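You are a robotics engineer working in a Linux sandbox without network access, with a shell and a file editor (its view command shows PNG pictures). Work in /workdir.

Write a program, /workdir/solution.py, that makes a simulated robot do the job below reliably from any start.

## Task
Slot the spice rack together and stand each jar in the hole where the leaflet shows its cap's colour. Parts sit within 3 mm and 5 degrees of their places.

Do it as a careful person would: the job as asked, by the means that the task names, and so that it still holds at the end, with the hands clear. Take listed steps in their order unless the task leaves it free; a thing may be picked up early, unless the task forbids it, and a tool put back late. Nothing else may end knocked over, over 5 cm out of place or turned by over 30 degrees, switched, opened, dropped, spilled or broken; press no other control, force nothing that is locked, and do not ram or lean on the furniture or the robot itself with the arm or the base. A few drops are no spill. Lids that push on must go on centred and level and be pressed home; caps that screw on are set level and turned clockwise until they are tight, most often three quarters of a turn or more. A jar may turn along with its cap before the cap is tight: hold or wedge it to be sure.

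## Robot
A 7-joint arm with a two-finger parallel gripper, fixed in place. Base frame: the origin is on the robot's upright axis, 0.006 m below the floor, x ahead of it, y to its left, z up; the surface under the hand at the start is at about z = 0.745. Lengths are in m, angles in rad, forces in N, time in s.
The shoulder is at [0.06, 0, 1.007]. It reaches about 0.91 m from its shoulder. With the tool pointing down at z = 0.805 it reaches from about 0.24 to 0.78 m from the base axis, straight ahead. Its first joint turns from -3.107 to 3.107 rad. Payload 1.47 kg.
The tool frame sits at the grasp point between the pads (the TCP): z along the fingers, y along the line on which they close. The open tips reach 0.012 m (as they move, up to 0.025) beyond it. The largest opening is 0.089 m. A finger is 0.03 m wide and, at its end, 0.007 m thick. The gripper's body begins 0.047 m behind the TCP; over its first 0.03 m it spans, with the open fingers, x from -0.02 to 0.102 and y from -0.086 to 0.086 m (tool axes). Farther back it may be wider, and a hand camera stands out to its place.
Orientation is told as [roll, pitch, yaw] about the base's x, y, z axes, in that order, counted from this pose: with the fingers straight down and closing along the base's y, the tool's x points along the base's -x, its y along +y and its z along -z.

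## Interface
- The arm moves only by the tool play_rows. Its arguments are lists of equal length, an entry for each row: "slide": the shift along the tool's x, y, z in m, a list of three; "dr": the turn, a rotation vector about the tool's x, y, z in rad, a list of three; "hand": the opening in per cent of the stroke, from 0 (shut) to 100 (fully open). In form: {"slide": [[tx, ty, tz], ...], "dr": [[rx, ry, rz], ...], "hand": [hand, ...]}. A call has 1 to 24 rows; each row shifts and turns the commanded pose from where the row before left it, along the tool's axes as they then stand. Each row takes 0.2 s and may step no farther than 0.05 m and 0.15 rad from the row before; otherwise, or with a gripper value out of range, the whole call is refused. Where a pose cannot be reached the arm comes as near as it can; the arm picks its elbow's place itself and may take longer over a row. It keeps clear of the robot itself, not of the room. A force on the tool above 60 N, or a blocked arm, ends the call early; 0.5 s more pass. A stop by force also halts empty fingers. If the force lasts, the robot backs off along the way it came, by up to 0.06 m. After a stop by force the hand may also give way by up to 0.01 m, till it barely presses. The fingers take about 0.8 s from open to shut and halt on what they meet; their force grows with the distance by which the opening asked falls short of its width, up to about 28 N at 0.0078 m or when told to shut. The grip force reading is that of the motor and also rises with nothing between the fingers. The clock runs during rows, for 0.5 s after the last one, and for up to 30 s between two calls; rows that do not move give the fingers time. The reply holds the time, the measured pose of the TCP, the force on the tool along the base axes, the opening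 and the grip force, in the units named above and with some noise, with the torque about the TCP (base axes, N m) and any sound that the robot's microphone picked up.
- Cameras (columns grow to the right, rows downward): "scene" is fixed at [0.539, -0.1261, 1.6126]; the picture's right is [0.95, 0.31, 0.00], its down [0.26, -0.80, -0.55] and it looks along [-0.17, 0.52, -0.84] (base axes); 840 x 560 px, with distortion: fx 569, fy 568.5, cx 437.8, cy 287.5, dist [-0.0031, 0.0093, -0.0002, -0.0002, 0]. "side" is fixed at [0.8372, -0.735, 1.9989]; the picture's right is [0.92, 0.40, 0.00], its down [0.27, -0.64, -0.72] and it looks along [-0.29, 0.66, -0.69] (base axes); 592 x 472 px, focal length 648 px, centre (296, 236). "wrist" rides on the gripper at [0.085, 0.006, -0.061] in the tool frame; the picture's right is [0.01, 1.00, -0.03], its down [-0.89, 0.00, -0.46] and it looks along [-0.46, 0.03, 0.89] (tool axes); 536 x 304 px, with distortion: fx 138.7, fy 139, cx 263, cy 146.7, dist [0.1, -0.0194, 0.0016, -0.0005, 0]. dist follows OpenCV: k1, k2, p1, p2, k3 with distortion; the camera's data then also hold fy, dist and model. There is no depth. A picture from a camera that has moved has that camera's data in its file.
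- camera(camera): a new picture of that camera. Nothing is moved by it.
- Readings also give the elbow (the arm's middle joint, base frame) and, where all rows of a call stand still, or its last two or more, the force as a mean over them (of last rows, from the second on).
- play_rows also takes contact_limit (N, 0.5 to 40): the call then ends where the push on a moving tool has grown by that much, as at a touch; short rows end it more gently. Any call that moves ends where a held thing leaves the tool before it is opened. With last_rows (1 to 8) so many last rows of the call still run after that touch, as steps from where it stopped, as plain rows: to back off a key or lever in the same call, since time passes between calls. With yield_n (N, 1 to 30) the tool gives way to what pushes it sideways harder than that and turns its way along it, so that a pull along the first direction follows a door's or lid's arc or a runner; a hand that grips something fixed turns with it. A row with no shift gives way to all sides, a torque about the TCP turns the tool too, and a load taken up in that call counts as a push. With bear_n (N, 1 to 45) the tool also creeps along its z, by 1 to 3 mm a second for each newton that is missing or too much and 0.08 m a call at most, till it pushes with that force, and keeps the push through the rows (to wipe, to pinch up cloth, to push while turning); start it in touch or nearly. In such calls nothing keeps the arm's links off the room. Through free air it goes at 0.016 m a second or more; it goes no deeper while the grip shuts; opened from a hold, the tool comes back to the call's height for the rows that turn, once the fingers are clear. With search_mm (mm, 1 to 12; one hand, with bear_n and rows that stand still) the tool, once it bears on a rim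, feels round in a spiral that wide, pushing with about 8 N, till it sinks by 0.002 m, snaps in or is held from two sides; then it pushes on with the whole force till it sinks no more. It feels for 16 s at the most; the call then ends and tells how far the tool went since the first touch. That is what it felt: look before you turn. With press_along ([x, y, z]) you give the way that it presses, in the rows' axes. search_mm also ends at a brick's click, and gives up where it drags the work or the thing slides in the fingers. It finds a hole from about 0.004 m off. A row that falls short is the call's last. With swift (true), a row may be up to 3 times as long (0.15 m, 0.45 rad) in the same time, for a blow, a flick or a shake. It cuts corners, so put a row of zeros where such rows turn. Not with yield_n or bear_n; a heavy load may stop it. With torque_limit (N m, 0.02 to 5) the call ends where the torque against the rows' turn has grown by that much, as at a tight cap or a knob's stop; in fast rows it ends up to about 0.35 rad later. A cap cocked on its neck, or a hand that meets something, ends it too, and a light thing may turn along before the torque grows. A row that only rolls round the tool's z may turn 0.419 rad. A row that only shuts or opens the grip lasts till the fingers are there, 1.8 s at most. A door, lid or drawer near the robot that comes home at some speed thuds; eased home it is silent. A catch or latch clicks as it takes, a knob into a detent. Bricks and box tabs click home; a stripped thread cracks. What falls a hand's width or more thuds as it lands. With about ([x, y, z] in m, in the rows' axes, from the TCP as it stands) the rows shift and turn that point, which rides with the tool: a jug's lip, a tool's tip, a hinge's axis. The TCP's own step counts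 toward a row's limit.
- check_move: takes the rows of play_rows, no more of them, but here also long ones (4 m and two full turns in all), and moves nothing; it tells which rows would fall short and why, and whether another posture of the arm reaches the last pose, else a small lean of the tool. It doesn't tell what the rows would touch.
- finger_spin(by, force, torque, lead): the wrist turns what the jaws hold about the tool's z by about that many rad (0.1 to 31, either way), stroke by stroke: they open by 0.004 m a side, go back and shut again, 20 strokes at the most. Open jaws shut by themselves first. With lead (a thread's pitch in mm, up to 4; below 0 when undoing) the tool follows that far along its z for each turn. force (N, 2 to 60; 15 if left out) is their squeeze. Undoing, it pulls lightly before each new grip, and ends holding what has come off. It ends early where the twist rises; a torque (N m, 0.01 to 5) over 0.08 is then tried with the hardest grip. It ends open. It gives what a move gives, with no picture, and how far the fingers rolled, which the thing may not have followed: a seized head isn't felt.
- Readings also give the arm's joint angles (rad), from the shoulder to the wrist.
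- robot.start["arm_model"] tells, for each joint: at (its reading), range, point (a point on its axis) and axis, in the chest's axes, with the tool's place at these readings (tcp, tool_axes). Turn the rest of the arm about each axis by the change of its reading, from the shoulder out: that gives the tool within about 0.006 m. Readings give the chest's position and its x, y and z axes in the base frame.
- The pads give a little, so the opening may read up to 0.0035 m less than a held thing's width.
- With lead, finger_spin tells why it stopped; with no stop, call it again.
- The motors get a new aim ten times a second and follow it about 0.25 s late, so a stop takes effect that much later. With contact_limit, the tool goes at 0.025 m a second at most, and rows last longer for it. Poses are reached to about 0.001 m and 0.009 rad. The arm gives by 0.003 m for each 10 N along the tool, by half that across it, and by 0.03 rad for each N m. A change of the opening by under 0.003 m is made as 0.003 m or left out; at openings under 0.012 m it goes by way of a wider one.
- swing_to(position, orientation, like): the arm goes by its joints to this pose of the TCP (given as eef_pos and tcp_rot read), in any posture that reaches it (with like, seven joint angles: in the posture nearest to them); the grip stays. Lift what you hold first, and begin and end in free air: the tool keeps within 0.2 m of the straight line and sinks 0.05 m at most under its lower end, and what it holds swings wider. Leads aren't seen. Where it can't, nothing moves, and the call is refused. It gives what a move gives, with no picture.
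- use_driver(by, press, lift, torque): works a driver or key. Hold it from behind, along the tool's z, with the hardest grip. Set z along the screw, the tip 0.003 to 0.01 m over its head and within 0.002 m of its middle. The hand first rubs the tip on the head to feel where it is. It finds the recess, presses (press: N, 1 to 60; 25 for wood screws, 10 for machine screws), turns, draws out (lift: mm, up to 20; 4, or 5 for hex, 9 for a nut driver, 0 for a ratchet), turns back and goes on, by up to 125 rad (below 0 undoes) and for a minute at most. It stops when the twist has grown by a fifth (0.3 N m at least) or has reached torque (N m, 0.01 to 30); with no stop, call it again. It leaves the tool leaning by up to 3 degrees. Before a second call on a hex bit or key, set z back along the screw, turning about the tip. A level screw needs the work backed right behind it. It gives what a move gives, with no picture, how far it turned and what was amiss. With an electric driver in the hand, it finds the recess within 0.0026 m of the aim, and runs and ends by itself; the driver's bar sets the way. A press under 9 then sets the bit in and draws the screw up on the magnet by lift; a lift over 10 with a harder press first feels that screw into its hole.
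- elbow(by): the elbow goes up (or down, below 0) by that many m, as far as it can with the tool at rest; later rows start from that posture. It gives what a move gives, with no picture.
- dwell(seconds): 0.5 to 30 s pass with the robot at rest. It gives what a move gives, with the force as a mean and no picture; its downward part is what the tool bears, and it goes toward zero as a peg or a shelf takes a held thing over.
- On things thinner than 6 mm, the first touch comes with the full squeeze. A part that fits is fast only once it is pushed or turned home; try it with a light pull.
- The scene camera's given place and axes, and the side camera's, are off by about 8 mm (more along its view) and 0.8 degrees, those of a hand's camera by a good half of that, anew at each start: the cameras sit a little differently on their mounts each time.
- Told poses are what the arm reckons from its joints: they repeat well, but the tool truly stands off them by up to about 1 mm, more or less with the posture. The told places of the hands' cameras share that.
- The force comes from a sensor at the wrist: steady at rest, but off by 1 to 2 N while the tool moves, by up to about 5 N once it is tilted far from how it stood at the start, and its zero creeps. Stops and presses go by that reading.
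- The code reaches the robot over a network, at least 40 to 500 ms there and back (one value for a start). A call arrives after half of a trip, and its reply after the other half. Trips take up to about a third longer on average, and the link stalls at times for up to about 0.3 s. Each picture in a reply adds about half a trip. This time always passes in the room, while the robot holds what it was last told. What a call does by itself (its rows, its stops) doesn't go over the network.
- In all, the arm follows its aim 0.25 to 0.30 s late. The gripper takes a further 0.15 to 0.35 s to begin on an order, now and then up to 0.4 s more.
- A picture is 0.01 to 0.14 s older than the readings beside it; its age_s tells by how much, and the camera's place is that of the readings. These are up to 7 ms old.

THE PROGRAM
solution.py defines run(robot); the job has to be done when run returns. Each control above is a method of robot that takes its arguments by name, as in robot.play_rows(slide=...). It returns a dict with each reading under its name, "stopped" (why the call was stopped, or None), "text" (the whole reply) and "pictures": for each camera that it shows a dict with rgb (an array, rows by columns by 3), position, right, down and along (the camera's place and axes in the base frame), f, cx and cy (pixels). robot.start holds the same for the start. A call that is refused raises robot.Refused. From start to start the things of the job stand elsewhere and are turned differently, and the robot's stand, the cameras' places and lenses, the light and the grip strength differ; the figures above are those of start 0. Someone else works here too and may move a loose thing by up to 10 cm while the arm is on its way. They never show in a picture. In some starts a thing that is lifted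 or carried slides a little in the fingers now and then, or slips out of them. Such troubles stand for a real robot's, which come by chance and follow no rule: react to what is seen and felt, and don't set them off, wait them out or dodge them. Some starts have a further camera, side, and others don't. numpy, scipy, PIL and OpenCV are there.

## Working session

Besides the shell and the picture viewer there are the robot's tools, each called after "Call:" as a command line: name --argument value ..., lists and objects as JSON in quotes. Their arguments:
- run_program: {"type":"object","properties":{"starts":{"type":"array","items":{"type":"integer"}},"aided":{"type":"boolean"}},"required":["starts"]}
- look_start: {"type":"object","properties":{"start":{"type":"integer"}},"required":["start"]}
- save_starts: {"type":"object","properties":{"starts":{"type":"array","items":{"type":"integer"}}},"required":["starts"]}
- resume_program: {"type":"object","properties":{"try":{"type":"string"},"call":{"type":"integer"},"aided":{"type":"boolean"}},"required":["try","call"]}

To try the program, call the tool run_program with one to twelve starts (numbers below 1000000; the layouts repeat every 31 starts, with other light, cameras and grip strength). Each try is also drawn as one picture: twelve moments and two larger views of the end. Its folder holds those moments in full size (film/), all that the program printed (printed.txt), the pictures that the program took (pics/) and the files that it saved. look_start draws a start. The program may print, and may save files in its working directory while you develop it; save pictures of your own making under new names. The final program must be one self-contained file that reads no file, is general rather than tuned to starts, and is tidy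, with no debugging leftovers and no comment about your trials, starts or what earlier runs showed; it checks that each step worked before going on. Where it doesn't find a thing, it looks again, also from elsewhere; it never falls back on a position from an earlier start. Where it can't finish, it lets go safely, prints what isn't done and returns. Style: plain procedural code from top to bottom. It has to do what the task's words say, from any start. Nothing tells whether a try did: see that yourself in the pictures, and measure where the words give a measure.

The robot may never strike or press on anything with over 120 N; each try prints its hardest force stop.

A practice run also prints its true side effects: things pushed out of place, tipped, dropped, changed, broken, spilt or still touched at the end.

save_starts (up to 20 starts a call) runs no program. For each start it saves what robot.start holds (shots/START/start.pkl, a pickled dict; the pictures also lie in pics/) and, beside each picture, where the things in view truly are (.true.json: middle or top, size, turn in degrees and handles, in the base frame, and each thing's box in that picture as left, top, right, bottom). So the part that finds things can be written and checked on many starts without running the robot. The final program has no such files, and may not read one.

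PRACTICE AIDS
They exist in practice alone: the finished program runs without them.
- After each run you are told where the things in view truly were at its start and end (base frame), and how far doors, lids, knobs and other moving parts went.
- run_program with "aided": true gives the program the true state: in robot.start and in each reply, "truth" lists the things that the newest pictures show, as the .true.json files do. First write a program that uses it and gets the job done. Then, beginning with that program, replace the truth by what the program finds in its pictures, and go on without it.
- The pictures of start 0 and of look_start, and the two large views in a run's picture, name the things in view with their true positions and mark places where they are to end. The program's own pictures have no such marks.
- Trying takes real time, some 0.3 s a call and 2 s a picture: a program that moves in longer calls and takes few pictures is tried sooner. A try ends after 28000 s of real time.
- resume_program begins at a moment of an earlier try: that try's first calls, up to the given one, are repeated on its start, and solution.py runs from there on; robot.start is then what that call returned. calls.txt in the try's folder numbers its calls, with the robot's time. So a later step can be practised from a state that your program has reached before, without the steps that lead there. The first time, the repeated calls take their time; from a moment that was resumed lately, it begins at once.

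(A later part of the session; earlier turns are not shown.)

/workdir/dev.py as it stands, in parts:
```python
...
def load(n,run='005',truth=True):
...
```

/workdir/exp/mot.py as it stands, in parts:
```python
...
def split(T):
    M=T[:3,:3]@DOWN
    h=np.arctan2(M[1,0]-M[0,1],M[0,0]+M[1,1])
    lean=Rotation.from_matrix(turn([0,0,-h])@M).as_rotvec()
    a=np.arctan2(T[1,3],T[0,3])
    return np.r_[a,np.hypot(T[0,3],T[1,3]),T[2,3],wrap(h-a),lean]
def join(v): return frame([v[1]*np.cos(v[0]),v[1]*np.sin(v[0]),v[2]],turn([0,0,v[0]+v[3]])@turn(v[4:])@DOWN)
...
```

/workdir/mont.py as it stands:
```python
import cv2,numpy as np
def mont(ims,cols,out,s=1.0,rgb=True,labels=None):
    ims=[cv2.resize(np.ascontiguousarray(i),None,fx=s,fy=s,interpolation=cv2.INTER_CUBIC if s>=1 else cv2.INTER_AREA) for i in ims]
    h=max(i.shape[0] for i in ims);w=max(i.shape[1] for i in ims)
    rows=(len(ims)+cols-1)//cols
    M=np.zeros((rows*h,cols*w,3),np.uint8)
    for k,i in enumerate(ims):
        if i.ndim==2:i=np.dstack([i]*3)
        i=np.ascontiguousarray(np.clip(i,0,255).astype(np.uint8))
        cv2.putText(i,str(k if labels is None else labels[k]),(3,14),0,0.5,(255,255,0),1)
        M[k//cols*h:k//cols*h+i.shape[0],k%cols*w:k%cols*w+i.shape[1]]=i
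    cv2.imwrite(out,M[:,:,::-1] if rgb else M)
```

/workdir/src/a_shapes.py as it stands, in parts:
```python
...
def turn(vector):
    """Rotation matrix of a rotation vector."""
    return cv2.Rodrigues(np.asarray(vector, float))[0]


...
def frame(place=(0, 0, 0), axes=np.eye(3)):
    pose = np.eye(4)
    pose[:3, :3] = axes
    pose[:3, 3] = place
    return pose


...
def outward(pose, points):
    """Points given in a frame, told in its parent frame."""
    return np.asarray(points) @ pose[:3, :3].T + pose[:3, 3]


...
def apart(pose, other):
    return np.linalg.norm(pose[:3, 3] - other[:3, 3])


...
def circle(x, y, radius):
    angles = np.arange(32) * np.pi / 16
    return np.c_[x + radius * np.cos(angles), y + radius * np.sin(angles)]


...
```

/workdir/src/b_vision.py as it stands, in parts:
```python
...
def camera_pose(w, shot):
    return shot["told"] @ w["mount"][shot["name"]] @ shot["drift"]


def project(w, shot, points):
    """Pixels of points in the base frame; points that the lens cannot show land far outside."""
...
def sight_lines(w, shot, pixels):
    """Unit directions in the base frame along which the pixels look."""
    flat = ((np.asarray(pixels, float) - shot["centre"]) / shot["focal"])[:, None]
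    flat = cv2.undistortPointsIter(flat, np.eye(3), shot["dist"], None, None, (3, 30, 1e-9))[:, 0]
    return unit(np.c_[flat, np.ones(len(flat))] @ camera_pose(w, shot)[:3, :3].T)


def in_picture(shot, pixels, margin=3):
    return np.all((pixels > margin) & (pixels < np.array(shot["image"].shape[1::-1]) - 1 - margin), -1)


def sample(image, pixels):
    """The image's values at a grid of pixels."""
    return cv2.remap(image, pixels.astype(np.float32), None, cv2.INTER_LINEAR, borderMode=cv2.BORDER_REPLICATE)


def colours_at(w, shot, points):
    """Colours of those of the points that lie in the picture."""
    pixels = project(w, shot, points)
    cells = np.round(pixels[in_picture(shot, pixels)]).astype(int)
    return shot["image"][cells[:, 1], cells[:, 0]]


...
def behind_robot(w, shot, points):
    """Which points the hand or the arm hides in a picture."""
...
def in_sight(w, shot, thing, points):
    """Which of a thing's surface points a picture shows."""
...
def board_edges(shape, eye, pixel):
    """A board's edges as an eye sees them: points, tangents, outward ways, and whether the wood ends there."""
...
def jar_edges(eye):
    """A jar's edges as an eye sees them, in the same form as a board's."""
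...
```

View /workdir/v/a.png

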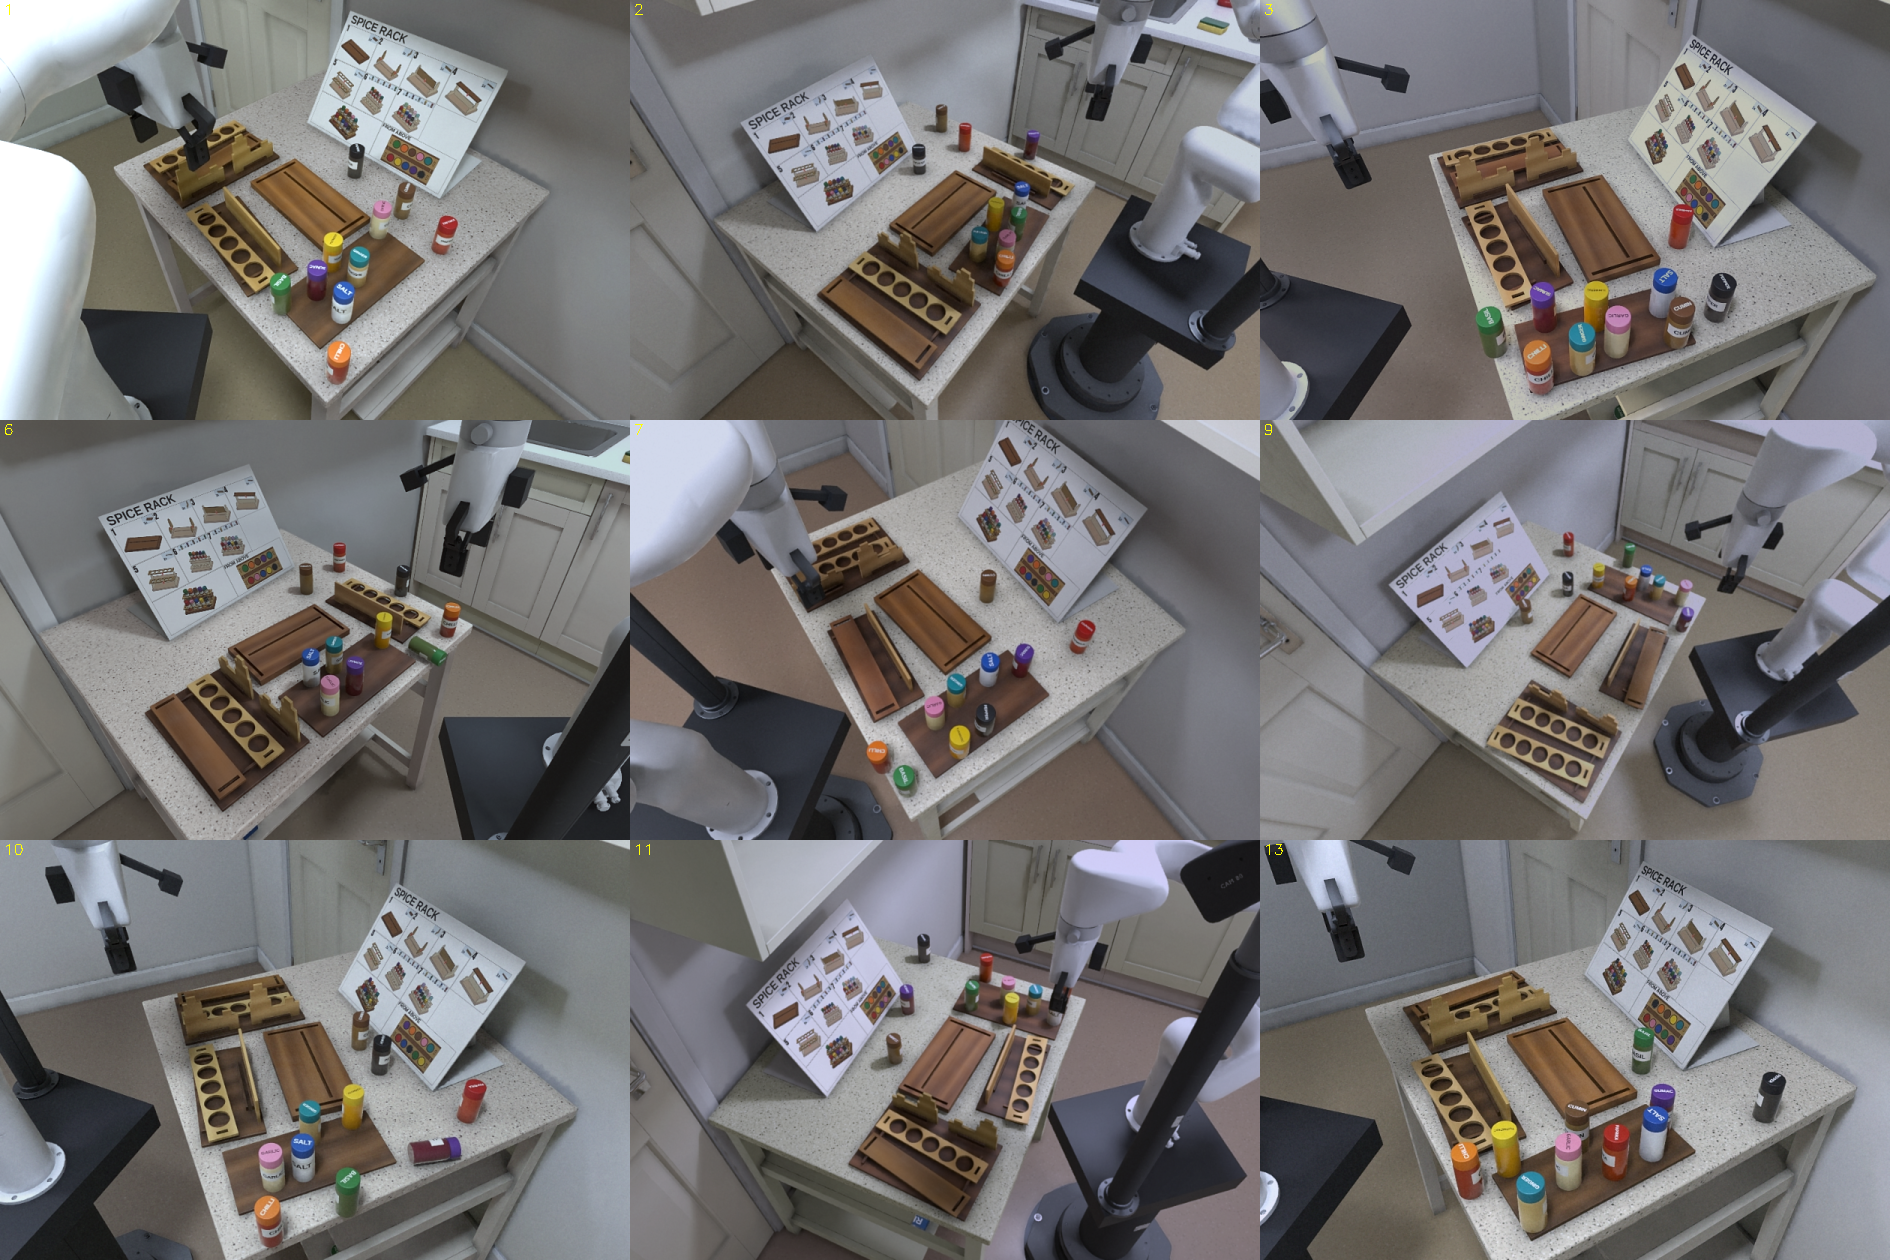

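View /workdir/v/b.png

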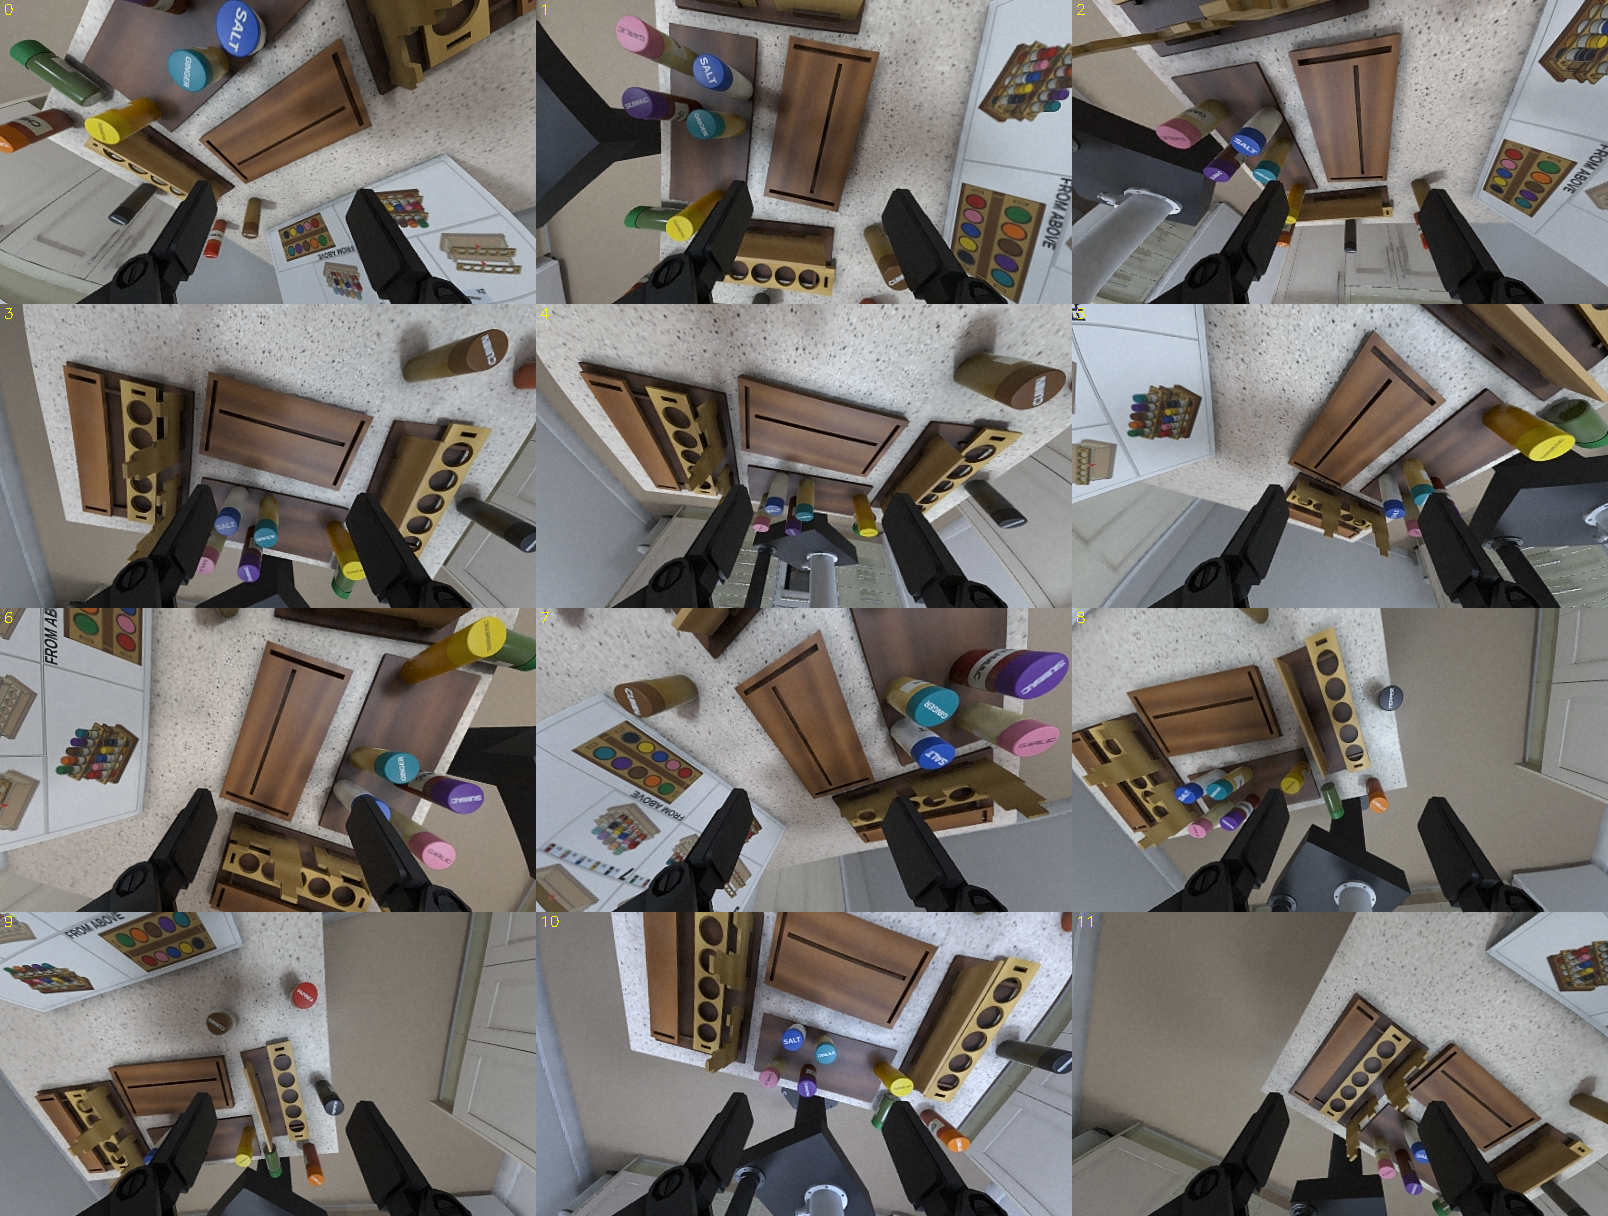

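```bash
cd /workdir && cat > src/c_search.py <<'E'


# ---------------------------------------------------------------- searching the table

CELL = 0.003
BORDER = 56


def clear_of_robot(w, shot):
    """A quarter-size mask of where the robot does not block a picture."""
    if "clear" not in shot:
        rows, columns = np.mgrid[:shot["image"].shape[0]:4, :shot["image"].shape[1]:4]
        far = camera_pose(w, shot)[:3, 3] + 1.5 * sight_lines(w, shot, np.c_[columns.ravel(), rows.ravel()])
        shot["clear"] = cv2.erode(1 - behind_robot(w, shot, far).reshape(rows.shape).astype(np.float32), None)
    return shot["clear"]


def edge_map(w, shots, points):
    """How edges run over a level grid of points in all the pictures together, as doubled angles."""
    total, count = np.zeros(points.shape[:2], np.complex64), 0.15 * len(shots)
    for shot in shots:
        pixels = project(w, shot, points)
        seen = cv2.erode(in_picture(shot, pixels) * sample(clear_of_robot(w, shot), pixels / 4), None)
        flat = cv2.transform(sample(cv2.GaussianBlur(shot["image"], (0, 0), 0.8), pixels), TO_EDGE_CHANNELS)
        runs = (cv2.Sobel(flat, -1, 0, 1) - 1j * cv2.Sobel(flat, -1, 1, 0)) ** 2
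        total += seen * runs.sum(2) / (np.abs(runs).sum(2) + 0.06)
        count = count + seen
    return total / count


def likely_poses(w, shots, maps, kind, attitude, height, count):
    """The poses at which a thing of a given attitude and height matches the edge maps best."""
    eye = attitude.T @ UP * 1e4 + 0.1
    points, tangents = (jar_edges(eye) if kind == "jar" else board_edges(SHAPES[kind], eye, 1e-4))[:2]
    level = np.flatnonzero(np.abs(tangents @ attitude[2]) < 0.3)
    level = level[::1 + len(level) // 90]
    points, runs = points[level] @ attitude.T * w["mm"], (tangents[level] @ attitude.T @ [1, 1j, 0]) ** 2
    layers = np.round((points[:, 2] + height) / 0.002).astype(int)
    for layer in set(layers) - set(maps):
        edges = edge_map(w, shots, maps["grid"] + layer * 0.002 * UP)
        maps[layer] = [np.ascontiguousarray((edges * np.exp(-1j * k * np.pi / 8)).real, np.float32) for k in range(16)]
    size = len(maps["grid"]) - 2 * BORDER
    best, best_yaw = np.full((size, size), -np.inf, np.float32), np.zeros((size, size))
    round_thing = kind == "jar" and abs(attitude[2, 2]) > 0.5
    for yaw in np.arange(0, 2 * np.pi, 7 if round_thing else 1.5 * CELL / np.abs(points[:, :2]).max()):
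        cells = BORDER + np.round(points @ turn(yaw * UP).T / CELL).astype(int)
        ways = np.round((np.angle(runs) + 2 * yaw) * 8 / np.pi).astype(int) % 16
        score = np.zeros_like(best)
        for (x, y, _), layer, way in zip(cells, layers, ways):
            score += maps[layer][way][y:y + size, x:x + size]
        best_yaw[score > best] = yaw
        best = np.maximum(best, score)
    peaks = np.argwhere(best == ndimage.maximum_filter(best, 7))
    peaks = sorted(map(tuple, peaks), key=lambda peak: -best[peak])[:count]
    return [(best[y, x] / len(points), frame(maps["grid"][y + BORDER, x + BORDER] + height * UP, turn(best_yaw[y, x] * UP) @ attitude))
            for y, x in peaks]


def blank_maps(middle, span):
    line = np.arange(-BORDER - span // CELL, BORDER + span // CELL + 1) * CELL
    return {"grid": np.stack(np.meshgrid(middle[0] + line, middle[1] + line, 0.0), -1)[:, :, 0]}
E
cat > t_search.py <<'E'
exec(open('dev.py').read())
cal=pickle.load(open('cal1.0.pkl','rb'))
for n in [int(a) for a in sys.argv[1:]] or cal:
    w,shots,T=load(n);w.update(cal[n]);foot=w['things'][0]
    w['table']=foot['pose'][2,3]-9*w['mm']
    maps=blank_maps(foot['pose'][:3,3],0.47)
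    C=camera_pose(w,shots[-1]);hit=C[:3,3]+C[:3,2]*(0.74-C[2,3])/C[2,2]
    print('start',n,'axis hit - foot',hit-foot['pose'][:3,3],'max off',np.abs([t['pose'][:2,3]-foot['pose'][:2,3] for t in w['things']]).max())
    for kind,att,h,cnt in [('holder',FLAT,19,8),('shelf',FLAT,19,10),('side',ON_EDGE,8+53.4,8),('riser',ON_EDGE,8+30.7,5),('jar',FLAT,42.6+4,14),('jar',ON_EDGE,18.7,14)]:
        t0=time.time()
        c=likely_poses(w,shots,maps,kind,att,w['table']+h*w['mm'],cnt)
        s=''
        for sc,p in c:
            t=min([t for t in w['things'] if t['kind']==kind],key=lambda t:apart(t['pose'],p));d=np.linalg.norm((t['pose']-p)[:2,3])*1000
            s+=' %.2f%s'%(sc,'(%d%s)'%(d,'F' if kind=='side' and t['pose'][:3,0]@p[:3,0]<0 else '') if apart(t['pose'],p)<0.012 else '')
        print('  ',kind,'%.1fs'%(time.time()-t0),s)
E
python3 t_search.py
```

```text
start 1 axis hit - foot [-0.008 -0.01  -0.005] max off 0.3900300262630253
   holder 1.0s  0.58(1) 0.50(0) 0.41 0.41 0.39 0.35 0.33 0.31
   shelf 0.2s  0.61 0.48 0.46 0.43 0.42 0.39(1) 0.35 0.31 0.31 0.29
   side 1.3s  0.47 0.44 0.43 0.42 0.40 0.40 0.40 0.39
   riser 0.1s  0.66(1) 0.42 0.35 0.35 0.35
   jar 0.2s  0.60(2) 0.56(3) 0.54(2) 0.50(3) 0.50(3) 0.49(0) 0.44 0.44(2) 0.43(2) 0.41(4) 0.23 0.20 0.20 0.20
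   jar 0.5s  0.44 0.44 0.44 0.44 0.43 0.42 0.41 0.40 0.40 0.39 0.38 0.37 0.37 0.36
start 2 axis hit - foot [ 0.006 -0.018 -0.   ] max off 0.34437635822316404
   holder 1.0s  0.41(0) 0.36 0.35(1) 0.27 0.27 0.25 0.25 0.23
   shelf 0.2s  0.56 0.43(1) 0.38 0.36 0.36 0.35 0.32 0.28 0.27 0.25
   side 1.3s  0.41 0.38 0.37 0.37 0.36 0.36 0.35 0.34
   riser 0.2s  0.61(2) 0.37 0.36 0.36 0.35
   jar 0.3s  0.63(1) 0.62(5) 0.57(5) 0.52(1) 0.50(5) 0.47(3) 0.47(3) 0.41(5) 0.36 0.26(5) 0.23 0.18 0.18 0.16
   jar 0.3s  0.46 0.42 0.42 0.41 0.41 0.40 0.40 0.39 0.37 0.36 0.35 0.35 0.34 0.34
start 3 axis hit - foot [-0.04   0.037 -0.005] max off 0.3676509796023553
   holder 1.0s  0.61(2) 0.52(1) 0.47 0.46 0.38 0.37 0.36 0.36
   shelf 0.2s  0.61 0.50 0.42 0.39 0.38 0.38 0.37 0.36(1) 0.31 0.30
   side 1.2s  0.46 0.45 0.45 0.44 0.43 0.42 0.41 0.37
   riser 0.4s  0.66(1) 0.42 0.42 0.41 0.41
   jar 0.2s  0.61(2) 0.61(2) 0.58(4) 0.56(1) 0.52(2) 0.50(1) 0.42(2) 0.42(1) 0.41 0.33(0) 0.20 0.19 0.19 0.18
   jar 0.5s  0.43 0.41 0.40 0.40 0.40 0.40 0.40 0.40 0.39 0.39 0.39 0.37 0.37 0.37
start 6 axis hit - foot [ 0.06  -0.087 -0.012] max off 0.3682332477514156
   holder 1.0s  0.52(1) 0.49(0) 0.39 0.37 0.36 0.36 0.35 0.33
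   shelf 0.2s  0.58(0) 0.56 0.50 0.44 0.39 0.38 0.30 0.28 0.26 0.26
   side 1.3s  0.37 0.37 0.37 0.37 0.36 0.35 0.35 0.34
   riser 0.1s  0.62(1) 0.43 0.42 0.38 0.32
   jar 0.3s  0.67(1) 0.63(1) 0.61(4) 0.59(2) 0.58(3) 0.47(2) 0.41(4) 0.38(2) 0.37 0.22 0.21 0.19 0.19 0.19
   jar 0.3s  0.48 0.46 0.46 0.46 0.45 0.44 0.44 0.43 0.43 0.42 0.42 0.42 0.41 0.40
start 7 axis hit - foot [ 0.047 -0.004 -0.011] max off 0.3643192253099511
   holder 1.0s  0.51(0) 0.39 0.38(2) 0.36 0.34 0.32 0.31 0.28
   shelf 0.2s  0.57 0.54(0) 0.49 0.40 0.38 0.37 0.35 0.34 0.31 0.30
   side 1.3s  0.46 0.45 0.45 0.44 0.44 0.40 0.39 0.36
   riser 0.1s  0.63(1) 0.41 0.40 0.35 0.34
   jar 0.2s  0.62(3) 0.62(3) 0.59 0.57(4) 0.57(4) 0.56(4) 0.46(2) 0.45(1) 0.44(3) 0.33(4) 0.22 0.20 0.20 0.19
   jar 0.3s  0.46 0.45 0.45 0.44 0.44 0.40 0.38 0.38 0.37 0.37 0.36 0.36 0.36 0.36
start 9 axis hit - foot [-0.009 -0.003 -0.012] max off 0.3530653925624302
   holder 1.0s  0.53(2) 0.42(2) 0.37 0.37 0.37 0.32 0.30 0.29
   shelf 0.2s  0.61 0.54(1) 0.48 0.40 0.39 0.38 0.33 0.32 0.32 0.32
   side 1.3s  0.48 0.46 0.43 0.42 0.41 0.37 0.36 0.36
   riser 0.1s  0.67(2) 0.43 0.34 0.34 0.33
   jar 0.2s  0.64 0.59(5) 0.54(4) 0.52(5) 0.52(2) 0.51(3) 0.51(2) 0.51(3) 0.43(5) 0.36(1) 0.25 0.22 0.18 0.17
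   jar 0.5s  0.43 0.43 0.42 0.41 0.41 0.40 0.40 0.39 0.37 0.37 0.36 0.36 0.34 0.34
start 10 axis hit - foot [ 0.014  0.04  -0.018] max off 0.3708269953392087
   holder 1.0s  0.64(1) 0.48 0.47 0.42(1) 0.37 0.35 0.34 0.34
   shelf 0.2s  0.56(1) 0.56 0.53 0.39 0.38 0.37 0.36 0.36 0.35 0.31
   side 1.3s  0.48 0.47 0.47 0.47 0.46 0.45 0.44 0.44
   riser 0.2s  0.71(4) 0.45 0.39 0.39 0.38
   jar 0.3s  0.76 0.68(1) 0.68(1) 0.66(2) 0.41(5) 0.39(3) 0.37(8) 0.34(3) 0.34(4) 0.24 0.23 0.22 0.21 0.21
   jar 0.3s  0.49 0.49 0.48 0.48 0.48 0.48 0.48 0.47 0.45 0.42 0.40 0.40 0.39 0.39
start 11 axis hit - foot [ 0.035 -0.027 -0.005] max off 0.371086409959609
   holder 1.0s  0.64(1) 0.49(1) 0.48 0.46 0.38 0.36 0.36 0.35
   shelf 0.2s  0.59 0.55 0.53(0) 0.44 0.40 0.40 0.39 0.37 0.35 0.34
   side 1.4s  0.47 0.47 0.47 0.43 0.42 0.40 0.39 0.39
   riser 0.2s  0.71(0) 0.39 0.37 0.36 0.35
   jar 0.3s  0.68(2) 0.59(5) 0.57(4) 0.56(5) 0.56(3) 0.49(4) 0.49(3) 0.47(5) 0.46(2) 0.27 0.22 0.21 0.20 0.19
   jar 0.3s  0.44 0.44 0.43 0.43 0.42 0.41 0.40 0.40 0.40 0.40 0.39 0.39 0.39 0.39
start 13 axis hit - foot [-0.015  0.082 -0.018] max off 0.3644532092982243
   holder 1.1s  0.56(2) 0.43 0.40 0.38(0) 0.38 0.33 0.33 0.29
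   shelf 0.3s  0.60 0.55(1) 0.48 0.40 0.40 0.38 0.35 0.32 0.31 0.30
   side 1.5s  0.44 0.40 0.40 0.40 0.39 0.39 0.39 0.39
   riser 0.5s  0.67(1) 0.37 0.37 0.37 0.36
   jar 0.3s  0.55(0) 0.52(3) 0.52(0) 0.50 0.49(1) 0.46(5) 0.44(2) 0.43(3) 0.33(6) 0.28 0.26 0.25(3) 0.25 0.24
   jar 0.3s  0.44 0.44 0.43 0.43 0.43 0.43 0.42 0.42 0.42 0.41 0.40 0.40 0.40 0.39
start 15 axis hit - foot [-0.013 -0.148 -0.01 ] max off 0.3605089101314496
   holder 1.2s  0.57(1) 0.45(2) 0.42 0.41 0.33 0.33 0.33 0.32
   shelf 0.3s  0.52 0.49 0.48(1) 0.44 0.37 0.35 0.34 0.31 0.31 0.30
   side 1.5s  0.47 0.44 0.42 0.41 0.41 0.40 0.40 0.40
   riser 0.2s  0.68(0) 0.52 0.35 0.34 0.34
   jar 0.3s  0.60(3) 0.56(3) 0.55 0.51(2) 0.48(2) 0.44(4) 0.40(3) 0.29(8) 0.27(8) 0.22 0.20 0.20 0.18 0.18
   jar 0.6s  0.42 0.42 0.41 0.39 0.39 0.38 0.38 0.38 0.38 0.38 0.37 0.37 0.37 0.37
```

```bash
cd /workdir && cat > src/c_search.py <<'E'


# ---------------------------------------------------------------- colours
# A tone is a hue and its spread in degrees, a saturation, and a brightness against the table's.

WOODS = {"dark wood": (25, 10, 0.5, 0.7), "light wood": (39, 10, 0.55, 0.7)}
CAPS = {"red": (-1, 9, 0.6, 0.9), "orange": (25, 9, 0.62, 1.15), "yellow": (57, 9, 0.68, 1.1),
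        "green": (132, 20, 0.45, 0.75), "teal": (193, 10, 0.6, 0.9), "blue": (224, 9, 0.63, 1.0),
        "purple": (260, 11, 0.53, 0.85), "pink": (320, 18, 0.3, 1.1), "brown": (20, 12, 0.4, 0.55),
        "black": (0, 1000, 0.13, 0.35)}


def tone_misfit(colours, tone):
    """How far a grid of colours lies from a tone, in squared spreads."""
    hue, saturation, value = cv2.split(cv2.cvtColor(np.asarray(colours, np.float32), cv2.COLOR_RGB2HSV))
    return (((hue - tone[0] + 180) % 360 - 180) ** 2 / tone[1] ** 2
            + ((saturation - tone[2]) / 0.17) ** 2 + (np.log(value / tone[3]) / 0.4) ** 2)


def coloured_points(kind):
    """Points on a thing's skin that bear its colour, in its own millimetres."""
    half = SHAPES[kind]["half"][2]
    if kind == "jar":
        layers = [(circle(0, 0, 14), half), (circle(0, 0, JAR_RADIUS), half - CAP_HEIGHT / 2)]
    else:
        layers = [(SHAPES[kind]["inner"][::7], z) for z in (-half, half)]
    return np.vstack([np.c_[points, np.full(len(points), z)] for points, z in layers])


def colour_of(w, shots, thing):
    """A board's or a cap's colour over all the pictures that show it; white if none does."""
    points = outward(thing["pose"], coloured_points(thing["kind"]) * w["mm"])
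    colours = [colours_at(w, shot, points[in_sight(w, shot, thing, points)]) for shot in shots]
    return np.median(np.vstack(colours + [np.ones((1, 3))]), axis=0)


# ---------------------------------------------------------------- searching the table

CELL = 0.003
BORDER = 56
UPRIGHT_MAP, TONE_MAP = 16, 17


def clear_of_robot(w, shot):
    """A quarter-size mask of where the robot does not block a picture."""
    if "clear" not in shot:
        rows, columns = np.mgrid[:shot["image"].shape[0]:4, :shot["image"].shape[1]:4]
        far = camera_pose(w, shot)[:3, 3] + 1.5 * sight_lines(w, shot, np.c_[columns.ravel(), rows.ravel()])
        shot["clear"] = cv2.erode(1 - behind_robot(w, shot, far).reshape(rows.shape).astype(np.float32), None)
    return shot["clear"]


def layer_maps(w, shots, grid, tone):
    """What the pictures together show on a level grid: level edges of 16 directions, upright edges, a tone."""
    level, upright, toned, count = 0, 0, 0, 0.15 * len(shots)
    for shot in shots:
        pixels = project(w, shot, grid)
        seen = cv2.erode(in_picture(shot, pixels) * sample(clear_of_robot(w, shot), pixels / 4), None)
        colours = sample(cv2.GaussianBlur(shot["image"], (0, 0), 0.8), pixels)
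        channels = cv2.transform(colours, TO_EDGE_CHANNELS)
        runs = (cv2.Sobel(channels, -1, 0, 1) - 1j * cv2.Sobel(channels, -1, 1, 0)) ** 2
        runs = seen * runs.sum(2) / (np.abs(runs).sum(2) + 0.06)
        away = (grid - camera_pose(w, shot)[:3, 3]) @ [1, 1j, 0]
        level = level + runs
        upright = upright + (runs * np.conj(away) / (away + 1e-9)).real
        toned = toned + seen * np.exp(-tone_misfit(colours, tone) / 4)
        count = count + seen
    maps = [(level * np.exp(-1j * k * np.pi / 8)).real for k in range(16)] + [upright]
    maps = [(found / count).astype(np.float32) for found in maps]
    return [found - HP * cv2.GaussianBlur(found, (0, 0), 4) for found in maps] + [(TW * toned / count).astype(np.float32)]


def likely_poses(w, shots, thing, attitude, middle, span):
    """Poses of a given attitude within a span of a middle, at its height, by how well the thing matches there."""
    kind, eye = thing["kind"], attitude.T @ [0.01, -0.3, 1] * 1e4
    edges, tangents = (jar_edges(eye) if kind == "jar" else board_edges(SHAPES[kind], eye, 1))[:2]
    if kind == "jar":
        core = np.c_[circle(0, 0, 6), np.full(32, (JAR_HEIGHT - CAP_HEIGHT) / 2)]
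        edges, tangents = jar_edges(attitude[2] * 1e4 + 0.1)[:2]
    else:
        core = coloured_points(kind) * [1, 1, 0]
        edges = np.c_[SHAPES[kind]["rim"], np.full(len(SHAPES[kind]["rim"]), attitude[2, 2] * SHAPES[kind]["half"][2])]
        tangents = np.cross(UP, np.c_[SHAPES[kind]["normals"], np.zeros(len(edges))])
    edges, tangents, core = edges @ attitude.T * w["mm"], tangents @ attitude.T, core @ attitude.T * w["mm"]
    steep = np.abs(tangents[:, 2])
    use = np.flatnonzero(((steep < 0.3) | (steep > 0.9)) & (edges[:, 2] > -0.025))
    use = use[::1 + len(use) // 100]
    core = core[np.linspace(0, len(core) - 1, len(use) // 2).astype(int)]
    points = np.vstack([edges[use], core])
    runs = np.r_[np.arctan2(tangents[use, 1], tangents[use, 0]), np.zeros(len(core))]
    fixed = np.r_[UPRIGHT_MAP * (steep[use] > 0.9), np.full(len(core), TONE_MAP)]
    spacing = np.where(fixed, 0.016, 0.002)
    layers = np.round(np.round(points[:, 2] / spacing) * spacing, 3)
    line = np.arange(-BORDER - span // CELL, BORDER + span // CELL + 1) * CELL
    grid = middle + np.stack(np.meshgrid(line, line, 0.0), -1)[:, :, 0]
    maps = {z: layer_maps(w, shots, grid + z * UP, w["tones"][thing["tone"]]) for z in set(layers)}
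    size = len(line) - 2 * BORDER
    best, best_yaw = np.full((size, size), -np.inf, np.float32), np.zeros((size, size))
    for yaw in np.arange(0, 2 * np.pi, 1.5 * CELL / np.abs(points[:, :2]).max()):
        cells = BORDER + np.round(points @ turn(yaw * UP).T / CELL).astype(int)
        ways = np.where(fixed, fixed, np.round((runs + yaw) * 16 / np.pi).astype(int) % 16)
        score = np.zeros_like(best)
        for (x, y, _), z, way in zip(cells, layers, ways):
            score += maps[z][way][y:y + size, x:x + size]
        best_yaw[score > best] = yaw
        best = np.maximum(best, score)
    peaks = sorted(map(tuple, np.argwhere(best == ndimage.maximum_filter(best, 7))), key=lambda peak: -best[peak])
    return [(best[y, x] / len(use), frame(grid[y + BORDER, x + BORDER], turn(best_yaw[y, x] * UP) @ attitude)) for y, x in peaks[:30]]
E
cat > t_search.py <<'E'
exec(open('dev.py').read())
cal=pickle.load(open('cal1.0.pkl','rb'))
HP=float(sys.argv[1]);TW=float(sys.argv[2])
NAMES=dict(paprika='red',chilli='orange',turmeric='yellow',basil='green',ginger='teal',salt='blue',sumac='purple',garlic='pink',cumin='brown',pepper='black')
for n in [int(a) for a in sys.argv[3:]] or cal:
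    w,shots,T=load(n);w.update(cal[n]);foot=w['things'][0]
    w['table']=foot['pose'][2,3]-9*w['mm'];w['tones']={**WOODS,**CAPS}
    hsv=lambda c:cv2.cvtColor(np.float32([[c]]),cv2.COLOR_RGB2HSV)[0,0]
    h,s_,v=hsv(colour_of(w,shots,foot));w['tones']['dark wood']=(h,6,s_,v);w['tones']['light wood']=(h+14,6,s_+.03,v)
    print('start',n,' '.join('%s %.0f %.2f %.2f'%(t['kind'],*hsv(colour_of(w,shots,t))) for t in w['things'][:7]))
    L=[('holder','light wood',FLAT,19,5),('shelf','dark wood',FLAT,19,6),('side','light wood',ON_EDGE,8+53.4,8),('riser','light wood',ON_EDGE,8+30.7,3),('jar','brown',FLAT,42.6+4,3),('jar','black',FLAT,42.6+4,3)]
    for t in w['things']:
        if t['kind']=='jar' and t['pose'][2,2]<.5:L.append(('jar',NAMES[t['name'].split()[0]],ON_EDGE,18.7,5))
    s=''
    for kind,tone,att,h,cnt in L:
        t0=time.time()
        c=likely_poses(w,shots,dict(kind=kind,tone=tone),att,np.r_[foot['pose'][:2,3],w['table']+h*w['mm']],0.45)[:cnt]
        s+=' | %s %.0fs'%(kind,time.time()-t0)
        for sc,p in c:
            t=min([t for t in w['things'] if t['kind']==kind],key=lambda t:apart(t['pose'],p));d=np.linalg.norm((t['pose']-p)[:2,3])*1000
            s+=' %d%s'%(sc*100,'(%d%s)'%(d,'F' if kind=='side' and t['pose'][:3,0]@p[:3,0]<0 else '') if apart(t['pose'],p)<0.012 else '')
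    print('  ',s)
E
python3 t_search.py 0.7 2 1 2 3 6 7 > o1.txt & python3 t_search.py 0.7 2 9 10 11 13 15; wait; cat o1.txt
```

```text
start 9 foot 22 0.41 0.75 side 34 0.42 0.77 holder 36 0.33 1.05 side 33 0.45 0.65 holder 38 0.33 1.01 riser 32 0.47 0.52 shelf 22 0.32 0.75
    | holder 2s 108(1) 105(2) 87 87 86 | shelf 1s 109 100(1) 90 89 75 70 | side 5s 91(2) 82(3) 81 76 73 72 72 72 | riser 3s 89(2) 78 75 | jar 1s 84(7) 82(2) 76 | jar 1s 104(3) 74 69
start 10 foot 24 0.35 0.69 side 33 0.43 0.55 holder 42 0.26 1.05 side 33 0.45 0.59 holder 43 0.31 0.89 riser 35 0.41 0.54 shelf 29 0.43 0.70
    | holder 1s 110(1) 98(1) 86 84 82 | shelf 1s 98 98(1) 85 80 77 73 | side 4s 83(0) 79(1) 69 69 67 67 66 66 | riser 3s 98(3) 67 65 | jar 1s 95(3) 77 76 | jar 1s 108(3) 87(3) 69(2) | jar 1s 60(4) 58 57 51 50
start 11 foot 20 0.36 0.79 side 42 0.45 0.51 holder 33 0.30 1.20 side 39 0.50 0.46 holder 37 0.37 0.90 riser 29 0.47 0.52 shelf 32 0.40 0.68
    | holder 1s 104(1) 99(1) 82 80 79 | shelf 1s 99 80 78 77 72(0) 70 | side 5s 68(1) 59(2) 55 55 52 51 50 50 | riser 3s 84(3) 60 57 | jar 1s 92(2) 67 67 | jar 1s 77(3) 72(3) 67(4)
start 13 foot 25 0.42 0.79 side 40 0.45 0.58 holder 39 0.31 1.01 side 41 0.43 0.57 holder 39 0.29 0.88 riser 37 0.51 0.50 shelf 31 0.42 0.71
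    | holder 1s 99(1) 93(0) 79 77 77 | shelf 1s 101 94(1) 86 82 74 73 | side 5s 84(1) 82(3) 69 64 64 57 57 57 | riser 3s 93(1) 64 63 | jar 1s 72(2) 67 66 | jar 1s 70(7) 68(0) 65(3)
start 15 foot 29 0.38 0.80 side 41 0.39 0.57 holder 37 0.24 1.06 side 41 0.44 0.45 holder 40 0.29 0.91 riser 36 0.39 0.53 shelf 26 0.38 0.73
    | holder 2s 92(1) 91(1) 75 74 69 | shelf 1s 95 85(1) 75 72 70 69 | side 5s 80(3) 65(2) 61 60 59 59 58 57 | riser 3s 73(3) 54 54 | jar 1s 63 62 60 | jar 1s 67(5) 66(3) 65
start 1 foot 34 0.51 0.84 side 44 0.53 0.60 holder 45 0.41 1.05 side 44 0.56 0.55 holder 44 0.37 1.06 riser 40 0.60 0.48 shelf 33 0.50 0.69
    | holder 2s 91(1) 89(0) 72 70 67 | shelf 1s 109 94 91 82(1) 80 77 | side 5s 85(1) 82(2) 66 62 58 53 53 51 | riser 2s 73(1) 59 55 | jar 1s 84(5) 65 59 | jar 1s 101 64 63
start 2 foot 26 0.42 0.63 side 34 0.43 0.61 holder 37 0.30 0.99 side 34 0.49 0.47 holder 39 0.37 0.91 riser 32 0.55 0.48 shelf 25 0.44 0.66
    | holder 2s 92(0) 75 75(1) 74 66 | shelf 1s 106 87 86 84 83 81(1) | side 5s 83(2) 75(2) 66 63 62 62 60 59 | riser 3s 75(1) 65 61 | jar 1s 76 74 72 | jar 1s 103 73(6) 72(5)
start 3 foot 24 0.42 0.70 side 31 0.49 0.57 holder 34 0.33 1.03 side 32 0.49 0.61 holder 32 0.30 1.08 riser 30 0.53 0.52 shelf 22 0.44 0.75
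    | holder 2s 92(1) 86(1) 75 74 67 | shelf 1s 107 85 81 79(1) 71 68 | side 5s 84(1) 78(0) 68 59 59 57 53 53 | riser 2s 77(3) 51 51 | jar 1s 75 75 75 | jar 1s 88 67(2) 66(1)
start 6 foot 26 0.44 0.65 side 37 0.50 0.46 holder 42 0.37 1.03 side 37 0.54 0.46 holder 41 0.43 0.93 riser 33 0.52 0.48 shelf 27 0.47 0.70
    | holder 2s 108(0) 99(1) 87 86 80 | shelf 1s 110 109(0) 89 86 75 74 | side 5s 83(1) 82(2) 70 66 65 63 61 61 | riser 2s 84(2) 71 68 | jar 1s 94(7) 77 72 | jar 1s 88 71(3) 71 | jar 1s 65 52 46 41 32
start 7 foot 24 0.47 0.64 side 30 0.43 0.56 holder 33 0.38 0.91 side 31 0.47 0.53 holder 30 0.36 0.86 riser 29 0.52 0.45 shelf 16 0.33 0.69
    | holder 1s 93(2) 82(2) 75 72 67 | shelf 1s 109 92 91 79(0) 76 76 | side 5s 70(1) 67(4) 55 54 52 52 46 45 | riser 2s 74(3) 56 55 | jar 1s 100(3) 76 75 | jar 1s 85(2) 83(8) 75
```

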